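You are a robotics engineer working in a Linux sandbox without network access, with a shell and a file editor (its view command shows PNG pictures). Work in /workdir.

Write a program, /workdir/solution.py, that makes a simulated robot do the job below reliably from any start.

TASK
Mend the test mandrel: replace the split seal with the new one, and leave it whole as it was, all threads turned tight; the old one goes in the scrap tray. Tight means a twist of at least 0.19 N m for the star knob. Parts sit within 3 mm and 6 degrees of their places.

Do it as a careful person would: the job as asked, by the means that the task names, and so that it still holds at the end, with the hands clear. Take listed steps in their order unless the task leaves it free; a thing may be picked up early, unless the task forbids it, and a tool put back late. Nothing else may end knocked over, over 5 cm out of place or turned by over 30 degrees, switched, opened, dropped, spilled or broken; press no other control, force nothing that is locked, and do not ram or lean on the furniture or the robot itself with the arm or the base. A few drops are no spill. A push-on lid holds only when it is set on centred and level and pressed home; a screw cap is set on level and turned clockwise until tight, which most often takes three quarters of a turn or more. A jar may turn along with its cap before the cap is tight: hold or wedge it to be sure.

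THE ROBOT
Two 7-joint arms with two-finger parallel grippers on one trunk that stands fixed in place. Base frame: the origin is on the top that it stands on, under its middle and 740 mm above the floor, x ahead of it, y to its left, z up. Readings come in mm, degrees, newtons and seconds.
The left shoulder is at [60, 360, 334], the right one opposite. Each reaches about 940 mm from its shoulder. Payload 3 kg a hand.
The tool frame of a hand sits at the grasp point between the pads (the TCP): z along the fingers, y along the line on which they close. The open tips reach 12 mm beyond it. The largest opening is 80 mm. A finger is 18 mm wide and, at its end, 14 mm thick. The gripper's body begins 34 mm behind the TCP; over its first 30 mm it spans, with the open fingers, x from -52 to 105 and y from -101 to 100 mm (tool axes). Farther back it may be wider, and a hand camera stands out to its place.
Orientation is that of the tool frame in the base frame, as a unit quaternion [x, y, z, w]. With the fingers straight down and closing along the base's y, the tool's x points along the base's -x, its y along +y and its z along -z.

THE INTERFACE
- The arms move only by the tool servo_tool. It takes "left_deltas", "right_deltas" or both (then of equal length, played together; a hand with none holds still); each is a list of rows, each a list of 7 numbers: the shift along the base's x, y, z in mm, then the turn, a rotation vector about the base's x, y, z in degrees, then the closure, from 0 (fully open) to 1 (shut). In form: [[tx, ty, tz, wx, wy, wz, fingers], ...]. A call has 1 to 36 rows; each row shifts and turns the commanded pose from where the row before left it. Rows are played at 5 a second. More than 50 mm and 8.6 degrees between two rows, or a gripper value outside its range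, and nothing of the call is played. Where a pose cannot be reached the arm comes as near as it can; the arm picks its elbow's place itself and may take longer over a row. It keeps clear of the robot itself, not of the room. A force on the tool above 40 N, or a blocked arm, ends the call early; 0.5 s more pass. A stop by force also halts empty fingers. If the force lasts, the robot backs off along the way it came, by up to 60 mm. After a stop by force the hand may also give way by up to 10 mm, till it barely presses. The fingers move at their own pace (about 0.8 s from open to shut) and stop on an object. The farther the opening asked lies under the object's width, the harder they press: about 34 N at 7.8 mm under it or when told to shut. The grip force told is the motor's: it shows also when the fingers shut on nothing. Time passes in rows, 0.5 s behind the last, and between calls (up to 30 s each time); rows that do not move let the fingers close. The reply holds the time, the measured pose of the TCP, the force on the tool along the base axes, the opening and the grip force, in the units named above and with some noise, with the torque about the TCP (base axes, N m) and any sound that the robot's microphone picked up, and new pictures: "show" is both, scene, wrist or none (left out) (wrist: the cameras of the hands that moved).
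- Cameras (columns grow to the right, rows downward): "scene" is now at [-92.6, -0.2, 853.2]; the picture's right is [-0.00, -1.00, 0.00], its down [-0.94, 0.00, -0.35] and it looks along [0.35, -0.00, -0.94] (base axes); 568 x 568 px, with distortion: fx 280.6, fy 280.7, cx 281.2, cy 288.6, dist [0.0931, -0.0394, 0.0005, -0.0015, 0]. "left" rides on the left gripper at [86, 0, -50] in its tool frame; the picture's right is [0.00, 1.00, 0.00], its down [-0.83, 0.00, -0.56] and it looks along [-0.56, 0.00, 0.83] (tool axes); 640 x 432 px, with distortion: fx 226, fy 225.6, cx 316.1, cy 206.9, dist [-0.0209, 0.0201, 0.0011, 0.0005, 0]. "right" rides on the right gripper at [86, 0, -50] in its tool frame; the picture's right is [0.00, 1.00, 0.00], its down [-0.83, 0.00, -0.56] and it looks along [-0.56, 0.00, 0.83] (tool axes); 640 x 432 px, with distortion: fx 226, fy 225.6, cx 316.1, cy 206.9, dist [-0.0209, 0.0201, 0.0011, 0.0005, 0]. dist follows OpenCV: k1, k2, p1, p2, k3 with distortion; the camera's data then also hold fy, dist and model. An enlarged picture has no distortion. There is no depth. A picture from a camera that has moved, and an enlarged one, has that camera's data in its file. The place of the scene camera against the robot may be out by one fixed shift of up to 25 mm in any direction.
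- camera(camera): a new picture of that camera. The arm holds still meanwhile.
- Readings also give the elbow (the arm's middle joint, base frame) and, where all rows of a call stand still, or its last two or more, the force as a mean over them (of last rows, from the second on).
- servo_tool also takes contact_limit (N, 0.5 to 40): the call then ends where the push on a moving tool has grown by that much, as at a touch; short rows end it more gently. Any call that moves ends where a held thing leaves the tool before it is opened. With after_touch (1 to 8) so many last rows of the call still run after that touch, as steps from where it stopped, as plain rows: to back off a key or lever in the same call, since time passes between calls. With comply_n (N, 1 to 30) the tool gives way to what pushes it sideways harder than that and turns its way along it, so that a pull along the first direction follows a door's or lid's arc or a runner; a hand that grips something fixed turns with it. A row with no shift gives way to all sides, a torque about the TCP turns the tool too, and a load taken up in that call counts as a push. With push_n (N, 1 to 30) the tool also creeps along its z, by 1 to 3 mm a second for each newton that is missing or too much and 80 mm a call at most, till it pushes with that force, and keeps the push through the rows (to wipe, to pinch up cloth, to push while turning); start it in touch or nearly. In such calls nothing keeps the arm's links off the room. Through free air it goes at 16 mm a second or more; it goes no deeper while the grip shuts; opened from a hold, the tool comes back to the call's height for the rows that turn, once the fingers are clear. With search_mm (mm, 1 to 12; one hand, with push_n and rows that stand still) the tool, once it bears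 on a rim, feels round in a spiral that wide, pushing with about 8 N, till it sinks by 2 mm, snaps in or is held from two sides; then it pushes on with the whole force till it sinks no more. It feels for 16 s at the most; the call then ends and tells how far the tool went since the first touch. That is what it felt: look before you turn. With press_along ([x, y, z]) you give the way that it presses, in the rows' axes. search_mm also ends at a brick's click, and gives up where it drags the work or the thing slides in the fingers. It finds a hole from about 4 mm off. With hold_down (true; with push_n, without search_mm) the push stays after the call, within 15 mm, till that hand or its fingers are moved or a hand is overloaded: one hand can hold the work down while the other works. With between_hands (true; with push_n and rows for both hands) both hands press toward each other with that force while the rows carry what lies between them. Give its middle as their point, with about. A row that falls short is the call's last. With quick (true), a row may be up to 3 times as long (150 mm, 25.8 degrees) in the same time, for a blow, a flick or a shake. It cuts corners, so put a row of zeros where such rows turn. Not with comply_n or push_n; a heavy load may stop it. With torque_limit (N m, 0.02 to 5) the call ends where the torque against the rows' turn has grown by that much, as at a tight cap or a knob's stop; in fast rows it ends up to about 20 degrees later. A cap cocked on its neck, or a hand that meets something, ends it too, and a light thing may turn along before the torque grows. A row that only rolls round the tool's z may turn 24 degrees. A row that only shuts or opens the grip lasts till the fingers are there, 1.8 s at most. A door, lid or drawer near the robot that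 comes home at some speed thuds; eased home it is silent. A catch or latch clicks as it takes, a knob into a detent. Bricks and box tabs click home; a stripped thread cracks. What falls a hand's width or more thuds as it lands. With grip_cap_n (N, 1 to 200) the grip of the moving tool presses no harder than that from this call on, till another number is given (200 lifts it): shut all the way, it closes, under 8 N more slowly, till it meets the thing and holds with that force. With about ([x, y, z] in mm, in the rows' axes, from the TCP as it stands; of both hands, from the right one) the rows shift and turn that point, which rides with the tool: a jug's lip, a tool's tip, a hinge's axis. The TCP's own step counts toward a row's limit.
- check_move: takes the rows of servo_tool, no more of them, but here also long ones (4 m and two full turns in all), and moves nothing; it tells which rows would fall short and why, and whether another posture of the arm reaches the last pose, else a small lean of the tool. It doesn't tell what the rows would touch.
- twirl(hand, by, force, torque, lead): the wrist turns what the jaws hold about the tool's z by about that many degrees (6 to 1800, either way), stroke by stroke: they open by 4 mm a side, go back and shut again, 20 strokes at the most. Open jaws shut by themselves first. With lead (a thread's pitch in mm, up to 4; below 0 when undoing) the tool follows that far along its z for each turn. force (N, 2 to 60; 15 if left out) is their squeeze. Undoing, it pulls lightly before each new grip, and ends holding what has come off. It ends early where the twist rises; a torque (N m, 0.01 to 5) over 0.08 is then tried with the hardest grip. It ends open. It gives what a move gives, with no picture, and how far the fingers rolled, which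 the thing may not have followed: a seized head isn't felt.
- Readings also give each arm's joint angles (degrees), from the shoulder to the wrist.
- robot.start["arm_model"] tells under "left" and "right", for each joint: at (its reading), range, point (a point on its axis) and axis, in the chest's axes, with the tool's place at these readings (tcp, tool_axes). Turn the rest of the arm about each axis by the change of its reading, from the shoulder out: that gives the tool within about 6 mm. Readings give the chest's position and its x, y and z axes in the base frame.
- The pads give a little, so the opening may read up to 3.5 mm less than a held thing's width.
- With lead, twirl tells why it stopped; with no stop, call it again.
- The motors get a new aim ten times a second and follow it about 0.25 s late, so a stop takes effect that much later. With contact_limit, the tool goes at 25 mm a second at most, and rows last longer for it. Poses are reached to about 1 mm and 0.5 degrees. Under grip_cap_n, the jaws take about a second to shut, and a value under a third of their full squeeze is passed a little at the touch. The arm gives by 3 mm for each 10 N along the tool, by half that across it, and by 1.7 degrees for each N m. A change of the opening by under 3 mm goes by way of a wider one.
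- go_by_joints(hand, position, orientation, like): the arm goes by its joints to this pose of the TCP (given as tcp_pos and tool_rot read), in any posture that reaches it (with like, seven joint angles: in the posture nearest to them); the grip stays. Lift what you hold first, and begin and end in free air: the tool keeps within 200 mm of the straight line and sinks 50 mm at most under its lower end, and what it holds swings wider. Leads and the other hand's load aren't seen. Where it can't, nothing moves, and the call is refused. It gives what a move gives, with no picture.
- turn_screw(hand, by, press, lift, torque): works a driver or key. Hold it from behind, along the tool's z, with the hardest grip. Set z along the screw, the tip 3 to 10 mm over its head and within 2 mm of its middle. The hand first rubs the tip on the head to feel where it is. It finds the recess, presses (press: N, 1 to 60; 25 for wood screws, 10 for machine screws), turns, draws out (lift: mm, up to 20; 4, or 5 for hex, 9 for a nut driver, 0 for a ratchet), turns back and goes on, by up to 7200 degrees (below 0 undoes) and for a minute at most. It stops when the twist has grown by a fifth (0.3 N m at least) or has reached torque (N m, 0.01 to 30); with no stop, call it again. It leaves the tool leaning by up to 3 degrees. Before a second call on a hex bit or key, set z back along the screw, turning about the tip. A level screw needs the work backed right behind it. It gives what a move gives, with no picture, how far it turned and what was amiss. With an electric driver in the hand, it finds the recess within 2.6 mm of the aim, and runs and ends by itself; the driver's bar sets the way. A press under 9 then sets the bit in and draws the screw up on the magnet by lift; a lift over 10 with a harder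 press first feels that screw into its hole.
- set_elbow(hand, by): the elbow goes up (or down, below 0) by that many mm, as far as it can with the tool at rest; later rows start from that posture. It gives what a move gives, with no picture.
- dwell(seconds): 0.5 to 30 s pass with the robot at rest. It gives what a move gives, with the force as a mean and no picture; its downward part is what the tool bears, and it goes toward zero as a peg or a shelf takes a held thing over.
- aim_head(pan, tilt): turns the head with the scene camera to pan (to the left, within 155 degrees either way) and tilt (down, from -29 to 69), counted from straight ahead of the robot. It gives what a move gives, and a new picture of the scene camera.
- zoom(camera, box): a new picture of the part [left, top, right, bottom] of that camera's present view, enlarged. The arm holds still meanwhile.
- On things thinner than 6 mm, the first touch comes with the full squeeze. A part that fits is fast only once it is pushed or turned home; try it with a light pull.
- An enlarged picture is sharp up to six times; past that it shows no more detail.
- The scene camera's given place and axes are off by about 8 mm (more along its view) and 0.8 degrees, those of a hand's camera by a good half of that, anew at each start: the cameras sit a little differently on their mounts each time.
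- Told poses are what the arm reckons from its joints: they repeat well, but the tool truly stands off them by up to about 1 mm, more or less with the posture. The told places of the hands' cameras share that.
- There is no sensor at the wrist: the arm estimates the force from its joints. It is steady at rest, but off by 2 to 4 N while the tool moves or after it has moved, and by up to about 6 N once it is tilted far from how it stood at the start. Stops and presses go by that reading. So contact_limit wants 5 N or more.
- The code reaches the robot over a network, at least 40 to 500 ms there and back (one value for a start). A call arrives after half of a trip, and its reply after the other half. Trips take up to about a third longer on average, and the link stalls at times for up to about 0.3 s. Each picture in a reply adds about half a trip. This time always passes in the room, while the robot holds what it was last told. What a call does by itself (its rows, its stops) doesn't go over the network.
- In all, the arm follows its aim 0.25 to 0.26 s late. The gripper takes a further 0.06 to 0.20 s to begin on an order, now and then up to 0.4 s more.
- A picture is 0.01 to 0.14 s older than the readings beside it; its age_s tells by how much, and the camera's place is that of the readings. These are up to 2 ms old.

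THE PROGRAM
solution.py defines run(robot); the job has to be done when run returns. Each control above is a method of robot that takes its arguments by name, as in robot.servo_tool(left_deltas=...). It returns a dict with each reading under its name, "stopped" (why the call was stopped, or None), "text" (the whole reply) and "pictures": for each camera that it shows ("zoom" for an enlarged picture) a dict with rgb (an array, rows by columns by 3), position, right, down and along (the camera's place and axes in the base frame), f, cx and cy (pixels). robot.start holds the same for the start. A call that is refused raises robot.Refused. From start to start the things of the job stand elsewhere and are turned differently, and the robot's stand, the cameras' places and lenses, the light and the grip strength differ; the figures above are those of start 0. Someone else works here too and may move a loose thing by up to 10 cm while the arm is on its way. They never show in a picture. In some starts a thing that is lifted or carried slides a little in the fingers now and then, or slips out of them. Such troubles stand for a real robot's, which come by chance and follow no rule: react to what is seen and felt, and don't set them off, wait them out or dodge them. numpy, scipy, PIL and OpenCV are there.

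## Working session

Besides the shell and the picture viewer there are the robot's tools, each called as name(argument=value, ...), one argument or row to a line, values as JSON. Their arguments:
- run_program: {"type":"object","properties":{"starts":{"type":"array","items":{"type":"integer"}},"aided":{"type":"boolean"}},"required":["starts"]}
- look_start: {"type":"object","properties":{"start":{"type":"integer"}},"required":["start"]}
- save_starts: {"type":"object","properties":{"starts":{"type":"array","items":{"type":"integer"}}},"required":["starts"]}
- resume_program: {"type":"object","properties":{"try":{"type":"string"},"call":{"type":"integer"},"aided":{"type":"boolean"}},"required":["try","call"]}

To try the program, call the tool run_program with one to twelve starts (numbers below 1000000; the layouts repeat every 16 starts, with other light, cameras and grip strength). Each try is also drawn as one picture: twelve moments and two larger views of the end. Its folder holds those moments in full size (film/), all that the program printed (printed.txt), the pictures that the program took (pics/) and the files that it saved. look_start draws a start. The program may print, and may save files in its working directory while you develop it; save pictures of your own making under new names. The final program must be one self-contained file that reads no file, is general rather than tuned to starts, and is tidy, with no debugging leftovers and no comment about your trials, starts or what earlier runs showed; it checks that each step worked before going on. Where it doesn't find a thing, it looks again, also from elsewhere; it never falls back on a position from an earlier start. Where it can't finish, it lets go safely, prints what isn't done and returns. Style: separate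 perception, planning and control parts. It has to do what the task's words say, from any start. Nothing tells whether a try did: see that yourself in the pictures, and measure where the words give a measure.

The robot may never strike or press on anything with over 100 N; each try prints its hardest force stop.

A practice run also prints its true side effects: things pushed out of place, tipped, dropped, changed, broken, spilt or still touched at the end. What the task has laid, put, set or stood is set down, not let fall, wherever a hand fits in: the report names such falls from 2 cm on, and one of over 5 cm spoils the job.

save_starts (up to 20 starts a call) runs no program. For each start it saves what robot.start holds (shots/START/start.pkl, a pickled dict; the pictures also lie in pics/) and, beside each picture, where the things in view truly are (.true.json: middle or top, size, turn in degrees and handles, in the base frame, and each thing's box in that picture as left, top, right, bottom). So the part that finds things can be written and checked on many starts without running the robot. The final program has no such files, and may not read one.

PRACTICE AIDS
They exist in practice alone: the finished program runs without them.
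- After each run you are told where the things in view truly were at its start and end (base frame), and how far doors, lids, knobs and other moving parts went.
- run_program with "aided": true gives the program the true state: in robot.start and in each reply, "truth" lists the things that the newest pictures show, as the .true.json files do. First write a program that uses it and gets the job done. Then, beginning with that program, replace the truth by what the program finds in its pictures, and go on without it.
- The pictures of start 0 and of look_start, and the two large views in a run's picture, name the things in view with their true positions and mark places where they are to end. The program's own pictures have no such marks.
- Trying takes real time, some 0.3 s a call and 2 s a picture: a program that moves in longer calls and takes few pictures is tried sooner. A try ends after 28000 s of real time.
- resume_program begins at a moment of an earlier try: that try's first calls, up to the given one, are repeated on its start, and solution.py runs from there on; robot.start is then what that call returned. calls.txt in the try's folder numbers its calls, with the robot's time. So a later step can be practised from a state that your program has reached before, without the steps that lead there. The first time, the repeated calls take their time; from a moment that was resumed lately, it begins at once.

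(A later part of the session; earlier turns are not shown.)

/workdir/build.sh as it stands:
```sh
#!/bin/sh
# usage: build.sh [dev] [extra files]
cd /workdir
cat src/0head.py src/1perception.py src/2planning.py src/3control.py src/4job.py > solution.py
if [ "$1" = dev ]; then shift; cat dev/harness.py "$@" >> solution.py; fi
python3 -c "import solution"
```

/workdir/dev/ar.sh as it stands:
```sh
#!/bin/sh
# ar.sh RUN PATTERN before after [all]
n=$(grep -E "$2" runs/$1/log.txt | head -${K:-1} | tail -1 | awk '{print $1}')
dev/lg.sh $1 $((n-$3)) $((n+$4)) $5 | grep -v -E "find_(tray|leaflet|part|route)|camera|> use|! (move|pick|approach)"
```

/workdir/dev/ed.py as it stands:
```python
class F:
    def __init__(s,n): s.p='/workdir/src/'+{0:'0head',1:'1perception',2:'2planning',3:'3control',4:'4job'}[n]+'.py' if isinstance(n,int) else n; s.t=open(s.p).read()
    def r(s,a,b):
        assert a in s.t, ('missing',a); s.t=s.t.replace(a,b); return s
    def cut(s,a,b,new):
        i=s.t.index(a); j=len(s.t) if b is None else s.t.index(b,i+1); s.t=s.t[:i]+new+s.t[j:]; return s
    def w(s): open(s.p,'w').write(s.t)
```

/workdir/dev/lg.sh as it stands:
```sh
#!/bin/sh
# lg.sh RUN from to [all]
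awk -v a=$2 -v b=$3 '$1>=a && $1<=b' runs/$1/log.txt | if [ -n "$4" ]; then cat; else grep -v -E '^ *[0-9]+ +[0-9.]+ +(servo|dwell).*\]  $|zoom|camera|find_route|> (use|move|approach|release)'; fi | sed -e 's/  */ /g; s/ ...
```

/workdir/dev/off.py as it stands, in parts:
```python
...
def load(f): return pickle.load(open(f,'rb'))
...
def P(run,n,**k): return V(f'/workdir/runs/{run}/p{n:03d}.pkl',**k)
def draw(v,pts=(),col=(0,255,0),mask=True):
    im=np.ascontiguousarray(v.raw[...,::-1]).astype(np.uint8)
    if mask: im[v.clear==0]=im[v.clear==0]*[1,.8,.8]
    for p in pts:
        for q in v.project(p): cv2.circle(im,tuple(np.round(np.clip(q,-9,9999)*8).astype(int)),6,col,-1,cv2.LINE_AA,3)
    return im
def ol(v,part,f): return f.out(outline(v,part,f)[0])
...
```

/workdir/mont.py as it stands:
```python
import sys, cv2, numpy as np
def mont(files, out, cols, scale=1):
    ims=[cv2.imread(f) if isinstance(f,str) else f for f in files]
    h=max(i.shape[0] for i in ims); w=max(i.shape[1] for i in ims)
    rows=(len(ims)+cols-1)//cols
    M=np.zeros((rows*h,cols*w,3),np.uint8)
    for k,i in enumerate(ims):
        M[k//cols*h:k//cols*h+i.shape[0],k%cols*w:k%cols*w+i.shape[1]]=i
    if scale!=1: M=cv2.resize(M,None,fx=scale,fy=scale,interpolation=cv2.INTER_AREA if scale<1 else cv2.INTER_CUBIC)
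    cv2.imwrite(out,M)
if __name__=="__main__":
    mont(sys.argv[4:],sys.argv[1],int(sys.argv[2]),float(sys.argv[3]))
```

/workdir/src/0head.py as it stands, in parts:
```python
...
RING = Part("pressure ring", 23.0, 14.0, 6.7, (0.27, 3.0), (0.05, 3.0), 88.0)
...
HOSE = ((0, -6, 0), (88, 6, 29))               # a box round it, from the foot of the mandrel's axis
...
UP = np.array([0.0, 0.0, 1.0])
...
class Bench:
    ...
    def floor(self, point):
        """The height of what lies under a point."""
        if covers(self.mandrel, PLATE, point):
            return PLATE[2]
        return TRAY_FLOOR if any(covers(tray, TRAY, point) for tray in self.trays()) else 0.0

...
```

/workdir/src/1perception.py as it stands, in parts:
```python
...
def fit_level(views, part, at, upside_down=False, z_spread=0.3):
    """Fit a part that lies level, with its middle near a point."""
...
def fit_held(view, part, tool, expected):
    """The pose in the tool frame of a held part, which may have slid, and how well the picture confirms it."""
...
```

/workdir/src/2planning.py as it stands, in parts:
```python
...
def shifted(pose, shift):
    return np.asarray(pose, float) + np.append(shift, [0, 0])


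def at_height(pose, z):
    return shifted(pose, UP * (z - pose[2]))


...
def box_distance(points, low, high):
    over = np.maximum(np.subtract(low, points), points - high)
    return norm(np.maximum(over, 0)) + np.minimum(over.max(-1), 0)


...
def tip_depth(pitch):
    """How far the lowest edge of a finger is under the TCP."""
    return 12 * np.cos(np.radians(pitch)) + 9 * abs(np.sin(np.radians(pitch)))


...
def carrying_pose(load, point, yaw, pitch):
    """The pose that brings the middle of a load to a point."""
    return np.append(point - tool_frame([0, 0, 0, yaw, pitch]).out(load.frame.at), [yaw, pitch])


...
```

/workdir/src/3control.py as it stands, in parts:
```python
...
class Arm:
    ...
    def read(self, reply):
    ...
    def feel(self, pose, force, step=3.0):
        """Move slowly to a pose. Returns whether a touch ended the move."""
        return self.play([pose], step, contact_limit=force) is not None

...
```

run_program(
  starts=[1,2,4,5,8,9,11,12,13,30],
  aided=true,
)

```text
start 1: the program ran to its end; ended at 847 s after 305 calls; force stops 1, the hardest at 40 N; side effects: none; picture: runs/028_start1/film.png
truly, at the start (base frame, mm): distance sleeve middle [195.0, 80.0, 45.0], turned -90.0 degrees; backing ring middle [195.0, 80.0, 60.0], turned -90.0 degrees; seal middle [63.0, 134.0, 8.0], turned -10.0 degrees; pressure ring middle [195.0, 80.0, 88.0], turned -90.0 degrees; star knob middle [195.0, 80.0, 109.0], turned -90.0 degrees; split seal middle [195.0, 80.0, 73.0], turned -90.0 degrees; mandrel leaflet middle [447.0, 11.0, 133.0], turned -98.0 degrees
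truly, at the end (base frame, mm): distance sleeve middle [195.0, 80.0, 45.0], turned -90.0 degrees; backing ring middle [195.0, 80.0, 60.0], turned -91.0 degrees; seal middle [195.0, 80.0, 73.0], turned 104.0 degrees; pressure ring middle [195.0, 80.0, 88.0], turned -40.0 degrees; star knob middle [195.0, 80.0, 109.0], turned 25.0 degrees; split seal middle [194.0, -170.0, 12.0], turned -107.0 degrees; scrap top [195.0, -170.0, 4.0], turned -90.0 degrees; mandrel leaflet middle [447.0, 11.0, 133.0], turned -98.0 degrees; scrap tray middle [195.0, -170.0, 11.0], turned -90.0 degrees
Trouble: the right arm was stopped: DROP star knob.
Trouble: the pressure ring did not come along.
Trouble: the right arm was stopped: DROP pressure ring.
The mandrel is mended.
calls 305 t 845.8 real 725

start 2: the program ran to its end; ended at 758 s after 240 calls; force stops 0; side effects: none; picture: runs/028_start2/film.png
truly, at the start (base frame, mm): distance sleeve middle [195.0, 80.0, 45.0], turned -90.0 degrees; backing ring middle [195.0, 80.0, 60.0], turned -90.0 degrees; seal middle [334.0, 93.0, 8.0], turned -49.0 degrees; pressure ring middle [195.0, 80.0, 88.0], turned -90.0 degrees; star knob middle [195.0, 80.0, 109.0], turned -90.0 degrees; split seal middle [195.0, 80.0, 73.0], turned -90.0 degrees; scrap top [195.0, -170.0, 4.0], turned -90.0 degrees; mandrel leaflet middle [502.0, 197.0, 133.0], turned -94.0 degrees
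truly, at the end (base frame, mm): distance sleeve middle [195.0, 80.0, 45.0], turned -90.0 degrees; backing ring middle [195.0, 80.0, 60.0], turned -90.0 degrees; seal middle [195.0, 80.0, 73.0], turned -22.0 degrees; pressure ring middle [195.0, 80.0, 88.0], turned -90.0 degrees; star knob middle [195.0, 80.0, 108.0], turned 60.0 degrees; split seal middle [199.0, -171.0, 12.0], turned -107.0 degrees; scrap top [195.0, -170.0, 4.0], turned -90.0 degrees; scrap tray middle [195.0, -170.0, 11.0], turned -90.0 degrees
Trouble: the right arm was stopped: DROP new seal.
The mandrel is mended.
calls 240 t 756.3 real 689

start 4: the program ran to its end; ended at 744 s after 237 calls; force stops 0; side effects: none; picture: runs/028_start4/film.png
truly, at the start (base frame, mm): distance sleeve middle [195.0, 180.0, 45.0], turned -90.0 degrees; backing ring middle [195.0, 180.0, 60.0], turned -90.0 degrees; seal middle [51.0, 179.0, 8.0], turned 92.0 degrees; pressure ring middle [195.0, 180.0, 88.0], turned -90.0 degrees; star knob middle [195.0, 180.0, 109.0], turned -90.0 degrees; split seal middle [195.0, 180.0, 73.0], turned -90.0 degrees; scrap top [195.0, -70.0, 4.0], turned -90.0 degrees; mandrel leaflet middle [471.0, 143.0, 133.0], turned -102.0 degrees; seal tray middle [205.0, 420.0, 11.0], turned -90.0 degrees
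truly, at the end (base frame, mm): distance sleeve middle [195.0, 180.0, 45.0], turned -90.0 degrees; backing ring middle [195.0, 180.0, 60.0], turned -90.0 degrees; seal middle [195.0, 180.0, 73.0], turned 87.0 degrees; pressure ring middle [195.0, 180.0, 88.0], turned -86.0 degrees; star knob middle [195.0, 180.0, 109.0], turned 39.0 degrees; split seal middle [193.0, -70.0, 12.0], turned -86.0 degrees; scrap top [195.0, -70.0, 4.0], turned -90.0 degrees; scrap tray middle [195.0, -70.0, 11.0], turned -90.0 degrees; mandrel leaflet middle [471.0, 143.0, 133.0], turned -102.0 degrees
Trouble: the right arm was stopped: DROP pressure ring.
The mandrel is mended.
calls 237 t 742.8 real 670

start 5: the program ran to its end; ended at 847 s after 303 calls; force stops 0; side effects: none; picture: runs/028_start5/film.png
truly, at the start (base frame, mm): distance sleeve middle [195.0, 80.0, 45.0], turned -90.0 degrees; backing ring middle [195.0, 80.0, 60.0], turned -90.0 degrees; seal middle [317.0, 205.0, 8.0], turned 48.0 degrees; pressure ring middle [195.0, 80.0, 88.0], turned -90.0 degrees; star knob middle [195.0, 80.0, 109.0], turned -90.0 degrees; split seal middle [195.0, 80.0, 73.0], turned -90.0 degrees; mandrel leaflet middle [481.0, 138.0, 133.0], turned -90.0 degrees
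truly, at the end (base frame, mm): seal middle [195.0, 80.0, 73.0], turned -153.0 degrees; pressure ring middle [195.0, 80.0, 88.0], turned -32.0 degrees; star knob middle [195.0, 80.0, 109.0], turned -147.0 degrees; split seal middle [198.0, -170.0, 12.0], turned -107.0 degrees; scrap top [196.0, -171.0, 4.0], turned -90.0 degrees; mandrel leaflet middle [481.0, 138.0, 133.0], turned -90.0 degrees; scrap tray middle [196.0, -171.0, 11.0], turned -90.0 degrees
Trouble: the right arm was stopped: DROP new seal.
Trouble: the right arm was stopped: DROP pressure ring.
Trouble: the star knob is not where it was.
The mandrel is mended.
calls 303 t 845.9 real 746

start 8: the program ran to its end; ended at 1087 s after 392 calls; force stops 1, the hardest at 40 N; side effects: tm split seal was dropped, not set down; picture: runs/028_start8/film.png
truly, at the start (base frame, mm): seal middle [176.0, 174.0, 12.0], turned 152.0 degrees; pressure ring middle [195.0, -20.0, 88.0], turned -90.0 degrees; star knob middle [195.0, -20.0, 109.0], turned -90.0 degrees; split seal middle [195.0, -20.0, 73.0], turned -90.0 degrees; scrap top [195.0, -270.0, 4.0], turned -90.0 degrees; mandrel leaflet middle [465.0, 21.0, 133.0], turned -86.0 degrees; scrap tray middle [195.0, -270.0, 11.0], turned -90.0 degrees
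truly, at the end (base frame, mm): seal middle [195.0, -20.0, 73.0], turned -80.0 degrees; pressure ring middle [195.0, -20.0, 88.0], turned 161.0 degrees; star knob middle [195.0, -20.0, 109.0], turned -102.0 degrees; split seal middle [195.0, -271.0, 12.0], turned 172.0 degrees; scrap top [196.0, -271.0, 4.0], turned -90.0 degrees; mandrel leaflet middle [465.0, 21.0, 133.0], turned -86.0 degrees
Trouble: the right arm was stopped: DROP star knob.
Trouble: the left arm was stopped: DROP split seal.
Trouble: the left arm was stopped: DROP split seal.
Trouble: the left arm was stopped: DROP split seal.
Trouble: the pressure ring did not come along.
The mandrel is mended.
calls 392 t 1085.4 real 906

start 9: the program ran to its end; ended at 871 s after 440 calls; force stops 0; side effects: none; picture: runs/028_start9/film.png
truly, at the start (base frame, mm): distance sleeve middle [195.0, 80.0, 45.0], turned -90.0 degrees; backing ring middle [195.0, 80.0, 60.0], turned -90.0 degrees; seal middle [304.0, 133.0, 8.0], turned 94.0 degrees; pressure ring middle [195.0, 80.0, 88.0], turned -90.0 degrees; star knob middle [195.0, 80.0, 109.0], turned -90.0 degrees; split seal middle [195.0, 80.0, 73.0], turned -90.0 degrees; scrap top [195.0, -170.0, 4.0], turned -90.0 degrees; mandrel leaflet middle [466.0, 185.0, 133.0], turned -93.0 degrees
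truly, at the end (base frame, mm): distance sleeve middle [195.0, 80.0, 45.0], turned -90.0 degrees; backing ring middle [195.0, 80.0, 60.0], turned -90.0 degrees; seal middle [304.0, 133.0, 8.0], turned 94.0 degrees; pressure ring middle [160.0, -41.0, 7.0], turned -135.0 degrees; star knob middle [250.0, -41.0, 13.0], turned -10.0 degrees; split seal middle [195.0, 80.0, 73.0], turned -90.0 degrees; mandrel leaflet middle [466.0, 185.0, 133.0], turned -93.0 degrees
Trouble: the right arm was stopped: DROP star knob.
Trouble: the right arm was stopped: DROP star knob.
Trouble: the right arm was stopped: DROP star knob.
Trouble: the right arm was stopped: DROP pressure ring.
Trouble: the pressure ring did not get down to its spot.
Trouble: the pressure ring did not get down to its spot.
Trouble: the pressure ring did not get down to its spot.
Trouble: the pressure ring did not get down to its spot.
Trouble: the pressure ring did not get down to its spot.
Trouble: the pressure ring did not get down to its spot.
Trouble: the pressure ring did not get down to its spot.
Trouble: the pressure ring did not get down to its spot.
Trouble: the pressure ring did not get down to its spot.
Not done: take off the pressure ring; lay the split seal in the scrap tray; fit the new seal; refit the pressure ring; screw the star knob on tight; see that the split seal still lies in the scrap tray.
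calls 440 t 871.4 real 913

start 11: the program ran to its end; ended at 998 s after 480 calls; force stops 0; side effects: none; picture: runs/028_start11/film.png
truly, at the start (base frame, mm): seal middle [81.0, 184.0, 12.0], turned -112.0 degrees; pressure ring middle [195.0, -20.0, 88.0], turned -90.0 degrees; star knob middle [195.0, -20.0, 109.0], turned -90.0 degrees; split seal middle [195.0, -20.0, 73.0], turned -90.0 degrees; scrap top [195.0, -270.0, 4.0], turned -90.0 degrees; mandrel leaflet middle [453.0, -133.0, 133.0], turned -101.0 degrees
truly, at the end (base frame, mm): seal middle [195.0, -20.0, 73.0], turned 105.0 degrees; pressure ring middle [195.0, -20.0, 88.0], turned -82.0 degrees; star knob middle [602.0, 342.0, 23.0], turned -13.0 degrees; split seal middle [195.0, -273.0, 12.0], turned -106.0 degrees; scrap top [195.0, -271.0, 4.0], turned -90.0 degrees; mandrel leaflet middle [453.0, -133.0, 133.0], turned -101.0 degrees; seal tray middle [126.0, 177.0, 11.0], turned -60.0 degrees
Trouble: the right arm was stopped: DROP star knob.
Trouble: the right arm was stopped: DROP new seal.
Trouble: the star knob is not where it was.
Trouble: the right arm was stopped: DROP star knob.
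Trouble: the left arm was stopped: stopped in row 13 (left hand): the arm was blocked (hand on something outside); the commanded pose is now the measured one.
Trouble: the left arm was stopped: stopped in row 16 (left hand): the arm was blocked (hand on something outside); the commanded pose is now the measured one.
Trouble: the left arm was stopped: stopped in row 2 (left hand): the arm was blocked (hand on something outside); the commanded pose is now the measured one.
Trouble: the left arm was stopped: stopped in row 16 (left hand): the arm was blocked (hand on something outside); the commanded pose is now the measured one.
Trouble: the left arm was stopped: stopped in row 16 (left hand): the arm was blocked (hand on something outside); the commanded pose is now the measured one.
Trouble: the left arm was stopped: stopped in row 16 (left hand): the arm was blocked (hand on something outside); the commanded pose is now the measured one.
Trouble: the left arm was stopped: stopped in row 16 (left hand): the arm was blocked (hand on something outside); the commanded pose is now the measured one.
Trouble: the left arm was stopped: stopped in row 16 (left hand): the arm was blocked (hand on something outside); the commanded pose is now the measured one.
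Not done: screw the star knob on tight; see that the split seal still lies in the scrap tray.
calls 480 t 998.0 real 906

start 12: the program ran to its end; ended at 901 s after 306 calls; force stops 0; side effects: none; picture: runs/028_start12/film.png
truly, at the start (base frame, mm): distance sleeve middle [195.0, -20.0, 45.0], turned -90.0 degrees; backing ring middle [195.0, -20.0, 60.0], turned -90.0 degrees; seal middle [33.0, 200.0, 8.0], turned -113.0 degrees; pressure ring middle [195.0, -20.0, 88.0], turned -90.0 degrees; star knob middle [195.0, -20.0, 109.0], turned -90.0 degrees; split seal middle [195.0, -20.0, 73.0], turned -90.0 degrees; scrap top [195.0, -270.0, 4.0], turned -90.0 degrees; mandrel leaflet middle [470.0, -69.0, 133.0], turned -82.0 degrees; scrap tray middle [195.0, -270.0, 11.0], turned -90.0 degrees
truly, at the end (base frame, mm): distance sleeve middle [195.0, -20.0, 45.0], turned -90.0 degrees; backing ring middle [195.0, -20.0, 60.0], turned -90.0 degrees; seal middle [195.0, -20.0, 73.0], turned -83.0 degrees; pressure ring middle [195.0, -20.0, 88.0], turned -90.0 degrees; star knob middle [195.0, -20.0, 109.0], turned -23.0 degrees; split seal middle [193.0, -270.0, 12.0], turned -113.0 degrees; scrap top [195.0, -270.0, 4.0], turned -90.0 degrees; mandrel leaflet middle [470.0, -69.0, 133.0], turned -82.0 degrees; seal tray middle [206.0, 223.0, 11.0], turned -91.0 degrees
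Trouble: the right arm was stopped: DROP star knob.
The mandrel is mended.
calls 306 t 900.0 real 800

start 13: the program ran to its end; ended at 931 s after 357 calls; force stops 0; side effects: none; picture: runs/028_start13/film.png
truly, at the start (base frame, mm): seal middle [213.0, 327.0, 12.0], turned -115.0 degrees; pressure ring middle [195.0, 80.0, 88.0], turned -90.0 degrees; star knob middle [195.0, 80.0, 109.0], turned -90.0 degrees; split seal middle [195.0, 80.0, 73.0], turned -90.0 degrees; scrap top [195.0, -170.0, 4.0], turned -90.0 degrees; mandrel leaflet middle [483.0, 173.0, 133.0], turned -89.0 degrees; seal tray middle [252.0, 336.0, 11.0], turned -105.0 degrees
truly, at the end (base frame, mm): distance sleeve middle [195.0, 80.0, 45.0], turned -90.0 degrees; backing ring middle [195.0, 80.0, 60.0], turned -90.0 degrees; seal middle [195.0, 80.0, 73.0], turned 135.0 degrees; pressure ring middle [195.0, 80.0, 88.0], turned -95.0 degrees; star knob middle [195.0, 80.0, 109.0], turned -150.0 degrees; split seal middle [193.0, -173.0, 12.0], turned -59.0 degrees; scrap top [194.0, -172.0, 4.0], turned -90.0 degrees; scrap tray middle [194.0, -172.0, 11.0], turned -90.0 degrees; mandrel leaflet middle [483.0, 173.0, 133.0], turned -89.0 degrees
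Trouble: the left arm was stopped: DROP split seal.
Trouble: the left arm was stopped: DROP split seal.
Trouble: the right arm was stopped: DROP new seal.
Trouble: the right arm was stopped: DROP pressure ring.
The mandrel is mended.
calls 357 t 930.4 real 817

start 30: the program ran to its end; ended at 986 s after 351 calls; force stops 0; side effects: none; picture: runs/028_start30/film.png
truly, at the start (base frame, mm): seal middle [269.0, 283.0, 12.0], turned 115.0 degrees; pressure ring middle [195.0, 30.0, 88.0], turned -90.0 degrees; star knob middle [195.0, 30.0, 109.0], turned -90.0 degrees; split seal middle [195.0, 30.0, 73.0], turned -90.0 degrees; scrap top [195.0, -220.0, 4.0], turned -90.0 degrees; mandrel leaflet middle [478.0, -31.0, 133.0], turned -91.0 degrees; seal tray middle [268.0, 251.0, 11.0], turned -53.0 degrees
truly, at the end (base frame, mm): seal middle [195.0, 30.0, 73.0], turned -114.0 degrees; pressure ring middle [195.0, 30.0, 88.0], turned 136.0 degrees; star knob middle [195.0, 30.0, 108.0], turned -72.0 degrees; split seal middle [197.0, -219.0, 12.0], turned -105.0 degrees; scrap top [195.0, -220.0, 4.0], turned -90.0 degrees; mandrel leaflet middle [478.0, -31.0, 133.0], turned -91.0 degrees; scrap tray middle [195.0, -220.0, 11.0], turned -90.0 degrees
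Trouble: the right arm was stopped: DROP pressure ring.
Trouble: the new seal is not where it was.
Trouble: the pressure ring is not on its seat.
Trouble: the right arm was stopped: DROP pressure ring.
Trouble: the right arm was stopped: DROP pressure ring.
The mandrel is mended.
calls 351 t 984.3 real 873
```

```bash
cd /workdir && export W=215; dev/ar.sh 028_start1 "did not come along" 16 0 all | sed 's/ q \[[^]]*\]//' | grep -v zoom; echo; dev/ar.sh 028_start8 "did not come along" 16 0 all | sed 's/ q \[[^]]*\]//'| grep -v zoom; echo;  dev/ar.sh 028_start9 "did not get down" 22 0 all | sed 's/ q \[[^]]*\]//'| grep -v zoom
```

```text
 164 461.1 servo r 6 [194.3 79.6 139.3] [123.4 0. 0. ] F [1.6 1.2 0. ] Tz -0.03 w 61.2 0.0 
 165 462.2 servo r 1 [194.4 79.6 139.2] [123.4 0. 0. ] F [1.4 1.2 0. ] Tz -0.06 w 80.1 0.1 
 166 462.2 = fit_on_post (new seal) (<[195.2 80.9 72.9] tilt 0.0 head 0>, 0.94) TRUE [195.0, 80.0, 73.0] tilt 0
 166 462.2 > move (pressure ring, method)
 166 462.2 > pick (pressure ring, [194.9 80.7 88. ])
 166 462.2 > approach (pressure ring, function, 53.00)
 168 467.0 servo r 6 [278.7 198.1 144.7] [118.8 0.1 0.2] F [0.3 -0.5 1.4] Tz 0.05 w 80.1 0.1 
 170 469.7 servo r 3 [278.3 198.5 55.8] [118.9 0. 0. ] F [0.2 1.1 3. ] Tz 0.01 w 80.1 0.0 
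 171 469.7 = fit_lying (pressure ring) (<[280.9 200. 7. ] tilt 0.0 head -23>, 1.00) TRUE [281.0, 199.0, 7.0] tilt 0
 171 469.7 = approach (pressure ring, function, 53.00) [280.9 200. 13.7 118.6 0. ] TRUE [281.0, 199.0, 7.0] tilt 0
 172 471.3 servo r 1 [278.7 198.2 55.9] [118.8 0. 0. ] F [-0.3 1.6 1.6] Tz -0.03 w 52.8 0.1 
 173 472.4 servo r 2 [281. 199.1 37.6] [118.8 0. 0. ] F [-1.7 1.4 3.2] Tz 0.0 w 52.8 0.0 
 174 473.2 servo r 1 [280.8 200.5 38.1] [118.8 0. 0. ] F [-1.8 0.8 2.5] Tz 0.09 w 52.8 0.0 
 175 475.5 servo r 8 {'cl': 8} [280.7 200. 13.7] [118.8 0. 0. ] F [-0.9 0.5 3.3] Tz 0.15 w 52.8 0.0 
 176 477.1 servo r 1 [280.8 200. 13.7] [118.8 0. 0. ] F [-0.4 0. 3. ] Tz 0.12 w 45.5 30.4 
 177 479.3 servo r 9 {'cl': 22} [280. 199.8 44.7] [118.8 -0.1 -0.1] F [-0.3 -1.1 1.7] Tz 0.11 w 0.0 24.3 stopped in row 8 (right hand): the held thing left the tool; the commanded pose is
 177 479.3 > release ()
 178 480.7 servo r 1 [280. 199.8 44.8] [118.9 -0.1 -0.1] F [-0.6 -1.3 1.6] Tz 0.07 w 53.2 0.0 
 179 482.2 servo r 4 [279.9 199.4 86.7] [118.9 -0.1 -0.1] F [-1.5 1.8 1.7] Tz 0.04 w 53.2 0.0 
 180 483.5 servo r 1 [279.9 199.5 86.5] [118.9 -0.1 -0.1] F [-1.4 1.4 2.4] Tz 0.1 w 80.1 0.1 
 180 483.5 > back_off ()

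 286 734.3 servo r 1 [194.7 -19.4 77.3] [118.2 0. 0. ] F [1. 0.7 1.9] Tz -0.12 w 61.2 0.0 
 287 736.3 servo r 6 [195.2 -20.2 138.2] [118.2 0. 0. ] F [0.3 0.6 1.1] Tz -0.22 w 61.2 0.1 
 288 737.7 servo r 1 [195.1 -20.2 138. ] [118.2 0. 0. ] F [0.6 0.4 1.2] Tz -0.25 w 80.1 0.1 
 289 737.7 = fit_on_post (new seal) (<[195.5 -20.4 73.1] tilt 0.0 head 0>, 0.94) TRUE [195.0, -20.0, 73.0] tilt 0
 289 737.7 > move (pressure ring, method)
 289 737.7 > pick (pressure ring, [195. -20.2 88. ])
 289 737.7 > approach (pressure ring, function, 53.00)
 291 745.5 servo r 19 [119.6 101.2 143.4] [-112.4 0. 0. ] F [1.8 1.8 2.6] Tz -0.18 w 80.1 0.1 
 293 748.7 servo r 3 [119.3 100.8 54.4] [-112.6 -0.2 0. ] F [0.6 0.8 0.2] Tz -0.05 w 80.1 0.2 
 294 748.7 = fit_lying (pressure ring) (<[119.6 100.2 7. ] tilt 0.0 head -16>, 1.00) TRUE [119.0, 100.0, 7.0] tilt 0
 294 748.7 = approach (pressure ring, function, 53.00) [119.6 100.2 13.7 247.7 0. ] TRUE [119.0, 100.0, 7.0] tilt 0
 295 750.6 servo r 1 [119.3 100.7 54.2] [-112.6 0. 0. ] F [0.5 1. 0.5] Tz -0.09 w 52.8 0.1 
 296 752.2 servo r 2 [119.3 100.3 36.5] [-112.6 0. 0. ] F [0.2 -0.2 1.5] Tz -0.04 w 52.8 0.1 
 297 754.7 servo r 8 {'cl': 8} [119.7 100.8 12.5] [-112.6 0.1 0.1] F [0.4 0.5 0.7] Tz 0.09 w 52.8 0.2 
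 298 756.5 servo r 1 [119.8 100.7 12.4] [-112.6 0.1 0.1] F [1.1 0.3 0.7] Tz 0.06 w 45.8 30.2 
 299 759.1 servo r 9 {'cl': 22} [119.6 100.4 49. ] [-112.6 0.1 0.1] F [1.3 1.4 2.1] Tz -0.07 w 0.0 23.1 stopped in row 9 (right hand): the held thing left the tool; the commanded pose is
 299 759.1 > release ()
 300 760.7 servo r 1 [119.6 100.4 49.2] [-112.6 0.1 0.1] F [0.8 1.1 2. ] Tz -0.07 w 52.8 0.1 
 301 762.3 servo r 4 [119.5 100.2 91.1] [-112.6 0.2 -0. ] F [0.5 0.9 1.1] Tz -0.14 w 52.8 0.0 
 302 763.5 servo r 1 [119.4 100.3 90.9] [-112.6 0.1 0.1] F [0.2 0.1 1. ] Tz -0.08 w 79.8 0.2 
 302 763.5 > back_off ()

 267 610.6 servo l 12 [300.6 60.3 400.3] [0.1 34.3 -0.1] F [3.1 -0.3 1. ] Tz -0.15 w 80.1 0.1 
 267 610.6 > approach (pressure ring, function, 53.00)
 269 615.1 servo l 13 [141.9 -123.4 145.5] [-80.9 0.1 0.2] F [1.4 1.4 -0.8] Tz -0.18 w 80.1 0.0 
 270 615.1 = fit_lying (pressure ring) (<[142. -122.9 17.9] tilt 31.9 head -176>, 0.97) TRUE [142.0, -123.0, 18.0] tilt 31
 271 617.7 servo l 3 [141.8 -122.9 59.5] [-80.7 0.1 0.2] F [1.7 1.7 -0.4] Tz -0.11 w 80.1 0.0 
 272 617.7 = fit_lying (pressure ring) (<[142.5 -122.9 17.4] tilt 29.7 head 173>, 0.99) TRUE [142.0, -123.0, 18.0] tilt 31
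 274 621.0 servo l 4 [142.3 -122.8 146.2] [-79.7 0.2 -0.1] F [-0.5 2.5 -2.2] Tz -0.25 w 80.1 0.2 
 275 621.0 = fit_lying (pressure ring) (<[142. -122.9 17.7] tilt 31.9 head -174>, 0.97) TRUE [142.0, -123.0, 18.0] tilt 31
 276 624.1 servo l 3 [142.9 -122.9 60.3] [-79.7 0.2 -0.1] F [0.6 -0.9 0.2] Tz -0.22 w 80.1 0.0 
 277 624.1 = fit_lying (pressure ring) (<[142.3 -123.1 17.5] tilt 29.7 head -179>, 0.98) TRUE [142.0, -123.0, 18.0] tilt 31
 277 624.1 = approach (pressure ring, function, 53.00) [142.3 -123.1 17.5 -79.7 0. ] TRUE [142.0, -123.0, 18.0] tilt 31
 278 626.5 servo l 1 [142.9 -122.9 59.8] [-79.8 0.2 0. ] F [1.2 -1. -0.5] Tz -0.21 w 53.0 0.0 
 279 627.4 servo l 2 [142.5 -123.5 42.1] [-79.8 0.2 0. ] F [2. 0.8 -1.4] Tz -0.12 w 53.0 0.1 
 280 629.6 servo l 8 {'cl': 8} [142.5 -123.2 18. ] [-79.8 0.2 0. ] F [1.1 1.1 -1.3] Tz -0.09 w 53.0 0.0 
 281 631.2 servo l 1 [142.5 -123.1 17.9] [-79.8 0.3 0. ] F [1.8 -0.1 -0.2] Tz -0.1 w 45.8 42.4 
 282 633.6 servo l 9 {'cl': 22} [142.9 -123. 60.2] [-79.8 0.2 -0.1] F [2.9 1.4 -4.6] Tz -0.21 w 45.8 43.2 
 282 633.6 > lay_down (function)
 284 636.0 servo l 8 [150.6 -94.2 145.4] [-100.8 30.5 -0.1] F [0.6 0.2 -5.5] Tz -0.02 w 45.5 43.2 
 286 638.5 servo l 4 [159.8 -40.1 49.7] [-100.7 30.1 0.1] F [1.4 0.8 -3.4] Tz 0.1 w 45.8 42.9 
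 287 638.5 = fit_held (pressure ring) (<[0.1 -0.1 0.3] tilt 149.1 head -85>, 0.94) world <[159.7 -39.8 49.5] tilt 1.7 head 163> TRUE [160.0, -40.0, 50.0] tilt 2
 288 641.2 servo l 8 {'cl': 8} [160.3 -40.6 15.3] [-100.7 30.1 0.1] F [2.6 2.4 -0.6] Tz 0.1 w 45.8 43.2 stopped in row 8 (left hand): TOUCH
 289 642.5 servo l 9 {'cl': 6} [160.4 -40.6 15.3] [-100.7 30.1 0.1] F [3.8 2.6 -1. ] Tz 0.13 w 45.8 42.9 stopped in row 4 (left hand): TOUCH
 289 642.5 ! lay_down the pressure ring did not get down to its spot
 289 642.5 > back_off ()
```

```bash
cd /workdir && export W=215; grep -h "passed its limit" runs/028_*/log.txt | sed -E 's/ q \[[^]]*\]//; s/\(the readings.*one//; s/  */ /g' | cut -c1-240; dev/ar.sh 028_start11 "was blocked" 70 0 all | sed 's/ q \[[^]]*\]//' | grep -E "INJ|fit_|blocked|thud" ; grep "servo.*blocked" runs/028_start11/log.txt | sed -E 's/  */ /g' | cut -c1-130
```

```text
 93 338.7 servo r 1 [280.1 199.8 12.3] [133.5 0.3 0. ] F [0.2 1. 2.7] Tz 0.01 w 58.8 0.0 stopped in row 1 (right hand): the force on the tool passed its limit at 40 N 
 368 1034.5 twirl r 0 {'by': 360, 'force': 25, 'lead': 1.5, 'torque': 0.30400000000000005} [194.6 -19.8 113.1] [-59.1 -0.6 -0.1] F [3.3 0.2 2.2] Tz -0.13 w 44.1 23.6 the force on the tool passed its limit at 40 N ['fingers rolled: 314.0']
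 339 743.0 = fit_lying (star knob) (<[222.2 102.2 17.5] tilt 36.0 head -122>, 0.37) TRUE [287.0, 117.0, 13.0] tilt 0
 342 748.4 = fit_lying (star knob) (<[244.7 102.1 13. ] tilt 180.0 head -2>, 0.11) TRUE [287.0, 117.0, 13.0] tilt 0
 349 758.6 = fit_on_post (star knob) (<[197.3 -17.4 108.2] tilt 0.0 head -19>, 0.18) TRUE [287.0, 117.0, 13.0] tilt 0
 352 762.3 = fit_on_post (star knob) (<[193. -18.1 108.9] tilt 0.0 head -8>, 0.12) TRUE [287.0, 117.0, 13.0] tilt 0
 358 770.5 = fit_lying (star knob) (<[288.7 114.2 13. ] tilt 0.0 head 39>, 1.00) TRUE [287.0, 117.0, 13.0] tilt 0
 363 780.6 = fit_lying (star knob) (<[287.6 116.5 13.1] tilt 0.0 head -21>, 1.00) TRUE [287.0, 117.0, 13.0] tilt 0
 369 789.4 INJECTED DROP star knob
 384 814.8 = fit_on_post (star knob) (<[194.2 -16. 102.6] tilt 7.1 head -11>, 0.25) TRUE [602.0, 342.0, 23.0] tilt 90
 387 818.6 = fit_on_post (star knob) (<[199.8 -18.2 126.5] tilt 12.8 head 11>, 0.25) TRUE [602.0, 342.0, 23.0] tilt 90
 393 826.8 = fit_lying (star knob) (<[-67.3 235.8 17.1] tilt 28.4 head -133>, 0.52) TRUE [602.0, 342.0, 23.0] tilt 90
 394 826.8 = fit_lying (star knob) (<[614.3 133.2 20.6] tilt 76.8 head -168>, 0.62) TRUE [602.0, 342.0, 23.0] tilt 90
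 395 826.8 = fit_lying (star knob) (<[56.9 5.6 19.3] tilt 61.5 head -93>, 0.56) TRUE [602.0, 342.0, 23.0] tilt 90
 399 836.9 = fit_lying (star knob) (<[604.5 338.3 22. ] tilt 91.1 head 166>, 0.90) TRUE [602.0, 342.0, 23.0] tilt 90
 408 861.5 servo l 17 [496.2 285.1 234.6] [49. 38.9 -0.6] F [-0.4 -0.6 -0.3] Tz -0.21 w 80.0 0.0 stopped in row 13 (left hand): the arm was blocked (hand on something outside); the commande
 408 861.5 servo l 17 [496.2 285.1 234.6] [49. 38.9 -0.6] F [-0.4 -0.6 -0.3] Tz -0.21 w 80.0 0.0 q [ 54 9 -57 128 34 80 29] stoppe
 419 882.7 servo l 21 [504.7 199.6 236.3] [48.5 39.4 -0.3] F [0.7 1.4 0.9] Tz -0.13 w 80.0 0.1 q [ 24 7 -17 126 35 76 38] stopped 
 422 884.9 servo l 11 [503.7 200.5 236.1] [48.8 39.4 0. ] F [-0.2 0.6 0.1] Tz -0.15 w 80.0 0.1 q [ 24 7 -17 126 35 76 38] stopped 
 433 906.6 servo l 21 [495.3 203.8 235.4] [49. 39. -0.5] F [-2. -0.8 -0.4] Tz -0.15 w 80.0 0.1 q [ 25 5 -17 128 35 74 38] stopped 
 444 929.1 servo l 21 [494.5 203.8 235.3] [48.8 39.4 -0.6] F [-0.5 1.9 1. ] Tz -0.23 w 80.0 0.0 q [ 28 6 -21 128 36 75 38] stopped
 455 949.7 servo l 21 [493.5 204.2 235.9] [48.5 39. -0.3] F [-2.4 -0.8 -0.2] Tz -0.2 w 80.0 0.1 q [ 24 5 -17 128 34 74 38] stopped
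 466 971.6 servo l 21 [504.1 200.5 235.8] [48.9 39.4 -0. ] F [ 1. 0.4 -1.2] Tz -0.15 w 80.0 0.1 q [ 24 7 -17 126 35 76 38] stopped
 477 994.1 servo l 21 [492.6 200.8 237. ] [48.7 39.2 0. ] F [-0.8 -0.5 -1.5] Tz -0.28 w 80.0 0.0 q [ 25 5 -17 128 35 75 39] stoppe
```

```bash
cd /workdir && export W=215; dev/lg.sh 028_start1 86 96 all | sed 's/ q \[[^]]*\]//' | grep -v -E "zoom|find_"; ls runs/028_start11/film; python3 - <<'E'
import cv2,glob,sys
sys.path.insert(0,'/workdir')
from mont import mont
f=sorted(glob.glob('runs/028_start11/film/*'))
ims=[cv2.imread(x) for x in f[-3:]]+[cv2.imread('start0/pics/000_scene.png')]
mont([cv2.resize(i,(int(i.shape[1]*500/i.shape[0]),500)) for i in ims],'pics/m.png',2,1)
E
```

```text
 87 331.0 servo r 6 [280. 200.3 144.9] [133.5 0.2 -0.2] F [-0.4 1.2 0.2] Tz -0.04 w 44.8 28.7 
 88 331.0 camera {'camera': 'right'}
 89 333.2 servo r 3 [280.4 199.8 54.8] [133.5 0.2 -0.3] F [0.9 0.3 1.7] Tz 0.02 w 45.1 28.8 
 90 333.2 = fit_held (pressure ring) (<[0.4 -0. 7.2] tilt 179.6 head -52>, 0.96) world <[280.8 199.5 47.6] tilt 0.2 head 5> TRUE [281.0, 199.0, 48.0] tilt 0
 91 335.8 servo r 8 {'cl': 8} [280. 199.7 19.4] [133.5 0.2 -0.2] F [-2. 0.7 2. ] Tz -0.01 w 45.1 30.0 
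 92 337.6 servo r 6 {'cl': 6} [280. 199.8 13.7] [133.5 0.2 -0.2] F [-1.4 -0.2 4.7] Tz 0.06 w 45.1 29.2 
 92 337.6 > release ()
 93 338.7 servo r 1 [280.1 199.8 12.3] [133.5 0.3 0. ] F [0.2 1. 2.7] Tz 0.01 w 58.8 0.0 stopped in row 1 (right hand): the force on the tool passed its limit at 40 N (the readings are 
 94 340.1 servo r 4 [279.7 199.8 54.4] [133.5 0.2 0.1] F [0. 0.9 0.9] Tz 0.06 w 52.8 0.1 
 95 341.4 servo r 1 [279.8 199.8 54.3] [133.5 0.2 0.1] F [0. 0.8 0.9] Tz 0.07 w 79.8 0.0 
 96 341.4 = fit_lying (pressure ring) (<[280.7 200.4 7. ] tilt 0.0 head 2>, 1.00) TRUE [281.0, 199.0, 7.0] tilt 0
 96 341.4 > move (split seal, method)
 96 341.4 > pick (split seal, [193. -170.8 0. ])
 96 341.4 > use (left)
 96 341.4 > withdraw ()
00_0s.png
01_22s.png
02_91s.png
03_207s.png
04_300s.png
05_354s.png
06_441s.png
07_517s.png
08_606s.png
09_710s.png
10_879s.png
11_998s.png
```

View /workdir/pics/m.png

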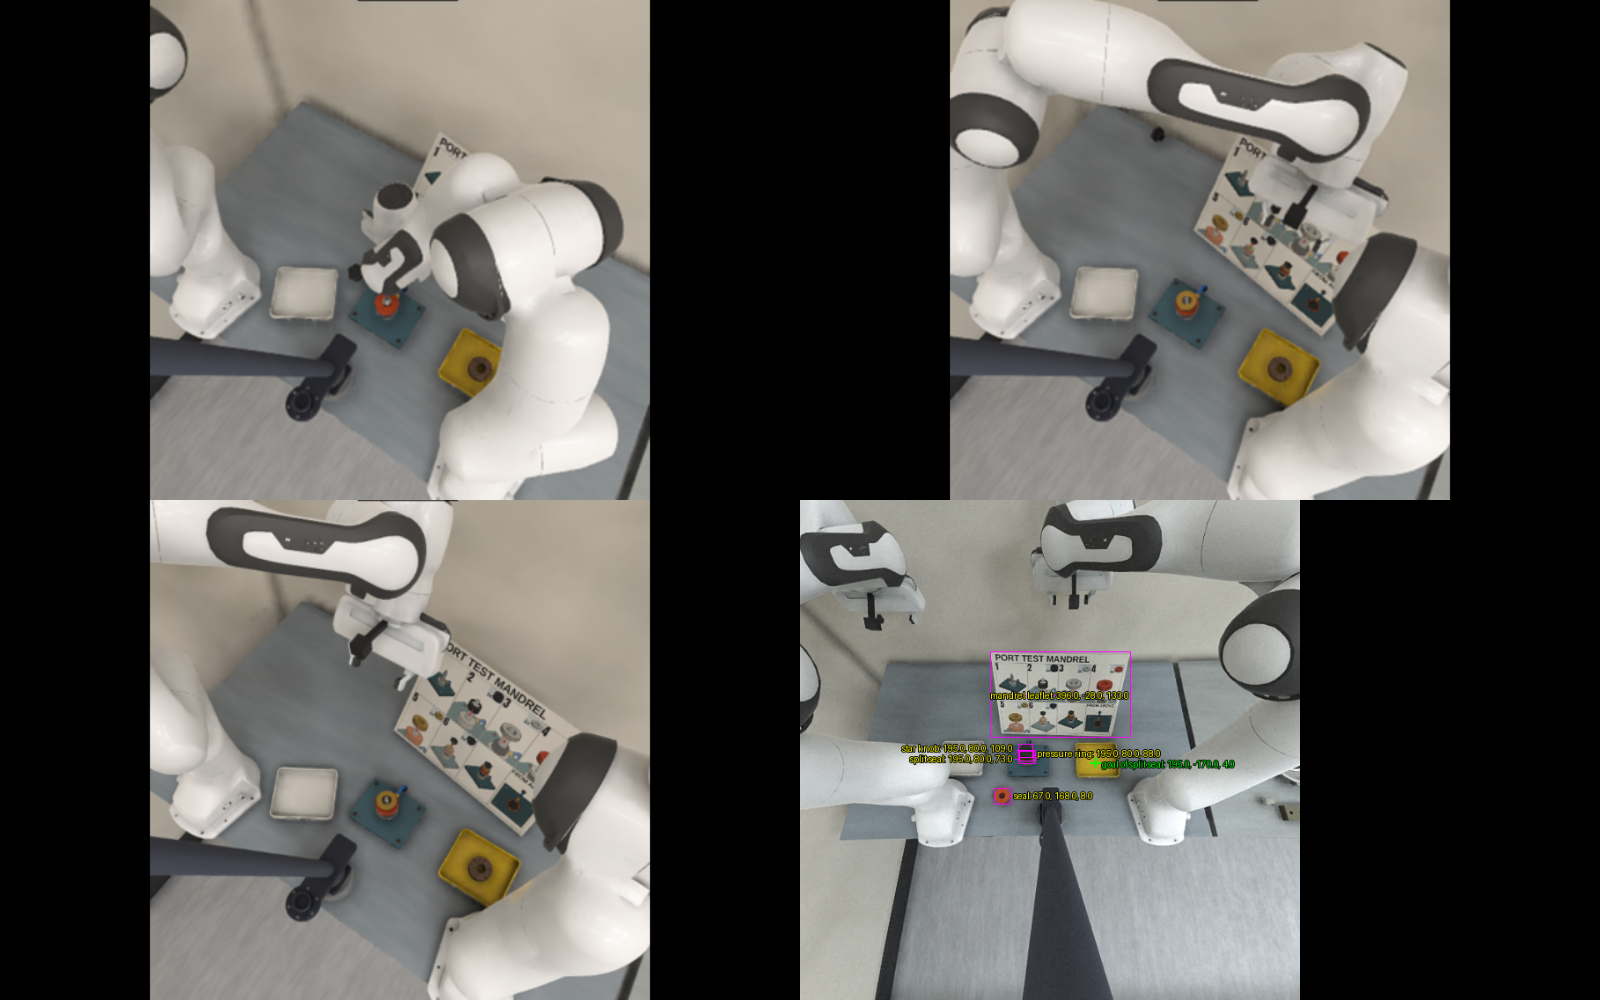

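```bash
cd /workdir && python3 - <<'E'
exec(open('dev/ed.py').read())
F(0).r('23.0, 14.0, 6.7,','23.0, 14.0, 7.4,').r('27.0, 16.0, 5.7,','27.0, 16.0, 6.4,').r('''UP = np.array([0.0, 0.0, 1.0])
''','''UP = np.array([0.0, 0.0, 1.0])
WORKSPACE = ((-200, -700, -200), (625, 700, 1200))  # the hands keep within this box, off the walls
''').w()
F(2).r('''                 box_distance(points - bench.mandrel.at, *HOSE)]''','''                 box_distance(points - bench.mandrel.at, *HOSE), -box_distance(points, *WORKSPACE)]''').r('''From all that is on the table, but''','''From the walls and all on the table, but''').r('''def grip_pose(bench''','''def off_floor(bench, pose):
    """A pose, raised if need be till the fingertips are just clear of what is under them."""
    return at_height(pose, max(pose[2], bench.floor(pose[:3]) + tip_depth(pose[4]) + 1.6))


def grip_pose(bench''').r('''    return np.array([*point[:2], max(point[2] + lift, bench.floor(point) + tip_depth(pitch) + 1.5), yaw, pitch])''','''    return off_floor(bench, np.append(point + UP * lift, [yaw, pitch]))''').r('''    """The pose at which a load touches what lies under a spot."""''','''    """The pose at which a load bears on what lies under a spot, or comes as near as the fingers let it."""''').r('''    return carrying_pose(load, np.append(spot[:2], height), yaw, pitch)''','''    return off_floor(bench, carrying_pose(load, np.append(spot[:2], height - 1), yaw, pitch))''').w()
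F(4).r('''        arm.feel(shifted(goal, UP * 5), 8, step=5.0)
        arm.feel(shifted(goal, UP * -2), 6, step=1.2)
        if not arm.holding or arm.tool.at[2] > goal[2] + 6:''','''        arm.feel(shifted(goal, UP * 6), 8, step=5.0)
        arm.feel(goal, 6, step=1.2)
        if not arm.holding or arm.tool.at[2] > goal[2] + 8:''').w()
E
./build.sh; export W=215; dev/ar.sh 028_start30 "not on its seat" 14 12 all | sed 's/ q \[[^]]*\]//' | grep -v zoom
```

```text
 203 562.4 servo r 1 [311.6 81.8 39.5] [-14.5 9.6 -0.1] F [-1.5 0.2 -0.1] Tz -0.1 w 52.8 0.1 
 204 564.8 servo r 8 {'cl': 8} [311.4 81.4 15.7] [-14.5 9.6 -0.1] F [-1.5 0.8 -0.9] Tz -0.11 w 52.8 0.0 
 205 566.4 servo r 1 [311.4 81.4 15.8] [-14.5 9.6 -0.1] F [-1.7 1.3 -0.9] Tz -0.08 w 44.4 37.4 
 206 569.0 servo r 9 {'cl': 22} [311.2 81. 57.9] [-14.5 9.6 -0.1] F [-0.7 -0.5 -3.9] Tz -0.01 w 44.4 38.3 
 206 569.0 > lower_onto_post (88.00)
 208 574.6 servo r 23 [195.6 31.1 140.3] [120.6 9.3 -0.2] F [-0.8 -0.9 -2.4] Tz -0.03 w 44.4 37.7 
 209 574.6 = sight_axis () [196.3 30.8 -0. ] 
 210 574.6 = fit_held (pressure ring) (<[-0.1 -0.7 8.8] tilt 170.4 head 179>, 0.99) world <[196.9 30.3 131.6] tilt 0.4 head 121> TRUE [196.0, 30.0, 132.0] tilt 180
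 211 576.7 servo r 3 {'cl': 8} [195.1 31.9 129.6] [120.6 9.3 -0.2] F [0.5 -1.2 -3.1] Tz -0.05 w 44.4 37.8 
 212 577.7 servo r 1 [195. 32. 129.7] [120.5 9.3 -0.2] F [0.6 -1.2 -3.4] Tz -0.06 w 44.4 38.2 
 213 581.3 servo r 14 {'cl': 14} [195.1 31.4 96.9] [120.6 9.3 -0.1] F [-2.7 -2.7 -2.2] Tz -0.17 w 44.4 38.0 
 213 581.3 > release ()
 214 582.6 servo r 1 [195.2 31.8 96.4] [120.6 9.3 -0.1] F [-0.2 -0.4 -2.1] Tz -0.18 w 52.4 0.1 
 215 584.2 servo r 4 [195.1 31.5 139.9] [120.6 9.3 -0.2] F [0. 0.1 -1.4] Tz -0.04 w 52.4 0.0 
 216 585.5 servo r 1 [195. 31.5 139.6] [120.6 9.3 -0.1] F [0. 0.2 -1.3] Tz -0.03 w 80.0 0.0 
 217 585.5 = fit_on_post (pressure ring) (<[194.4 35.6 85.9] tilt 13.0 head 38>, 0.88) TRUE [195.0, 30.0, 88.0] tilt 180
 217 585.5 > back_off ()
 218 587.4 dwell r 0 {'seconds': 0.5} [195. 31.5 139.6] [120.6 9.3 -0.1] F [0.1 0.3 -1.3] Tz -0.03 w 80.0 0.1 
 218 587.4 > move (pressure ring, method)
 218 587.4 > pick (pressure ring, [195.5 30.4 88. ])
 218 587.4 > approach (pressure ring, function, 53.00)
 220 590.3 servo r 2 [194.3 36.6 145.4] [114.7 9.7 -0.1] F [-0.5 0. -1.9] Tz -0.04 w 80.0 0.1 
 221 591.3 servo r 1 [195.1 36.1 139.5] [114.7 9.7 -0.1] F [-0.6 0.9 -2.1] Tz -0.03 w 80.0 0.0 
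 222 591.3 = fit_on_post (pressure ring) (<[194.7 35.7 85.8] tilt 12.9 head -29>, 0.91) TRUE [195.0, 30.0, 88.0] tilt 180
 222 591.3 = approach (pressure ring, function, 53.00) [194.7 35.7 92.5 114.7 10. ] TRUE [195.0, 30.0, 88.0] tilt 180
 223 593.4 servo r 1 [195. 35.9 139.3] [114.7 9.7 -0.1] F [-0.6 0.8 -2.3] Tz 0.0 w 53.0 0.0 
 224 594.6 servo r 2 [194.9 35.8 116.8] [114.7 9.7 -0.1] F [-1. 1.8 -1.8] Tz 0.07 w 53.0 0.0 
 225 596.9 servo r 8 {'cl': 8} [195. 35.9 94. ] [114.8 9.7 0.1] F [-0.9 0.3 2. ] Tz 0.01 w 53.0 0.2 
 226 598.8 servo r 1 [192.9 36.3 94.9] [114.7 9.5 0. ] F [-8.3 -1.4 5.6] Tz -0.07 w 44.2 38.0 
 227 601.5 servo r 10 {'cl': 22} [195.2 35.9 138.6] [114.7 9.6 0.1] F [1. -0.9 -2.8] Tz -0.16 w 44.2 37.9 
 227 601.5 > lower_onto_post (88.00)
 228 601.5 INJECTED DROP pressure ring
 229 603.1 servo r 3 [196.9 29.9 145.4] [120.6 -3.5 -0.1] F [-0.8 1.3 -1.1] Tz -0.06 w 52.2 0.1 
```

```bash
cd /workdir; cat > /tmp/t.py <<'E'
exec(open('dev/off.py').read())
ims=[]
def last(run,pat,k=-1): return [int(l.split()[0]) for l in open(f'runs/{run}/log.txt') if pat in l][k]
for run,n in (('028_start30',217),('028_start30',last('028_start30','fit_on_post (press',0)),('028_start30',210),('028_start30',last('028_start30','fit_held (press',0))):
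    v=P(run,n)
    if v.load: f=v.tool*fit_held(v,RING,v.tool,v.load.frame)[0]
    else:
        f,s=fit_level([v],RING,v.bench.mandrel.at+UP*88,z_spread=2.0); print(n,f.at,s)
    ims.append(draw(v,[ol(v,RING,f)],mask=False))
mont(ims,'pics/m.png',2,0.9)
E
python3 /tmp/t.py
```

```text
217 [196.94  30.83  87.85] 0.75
60 [196.48  30.6   87.65] 1.0
```

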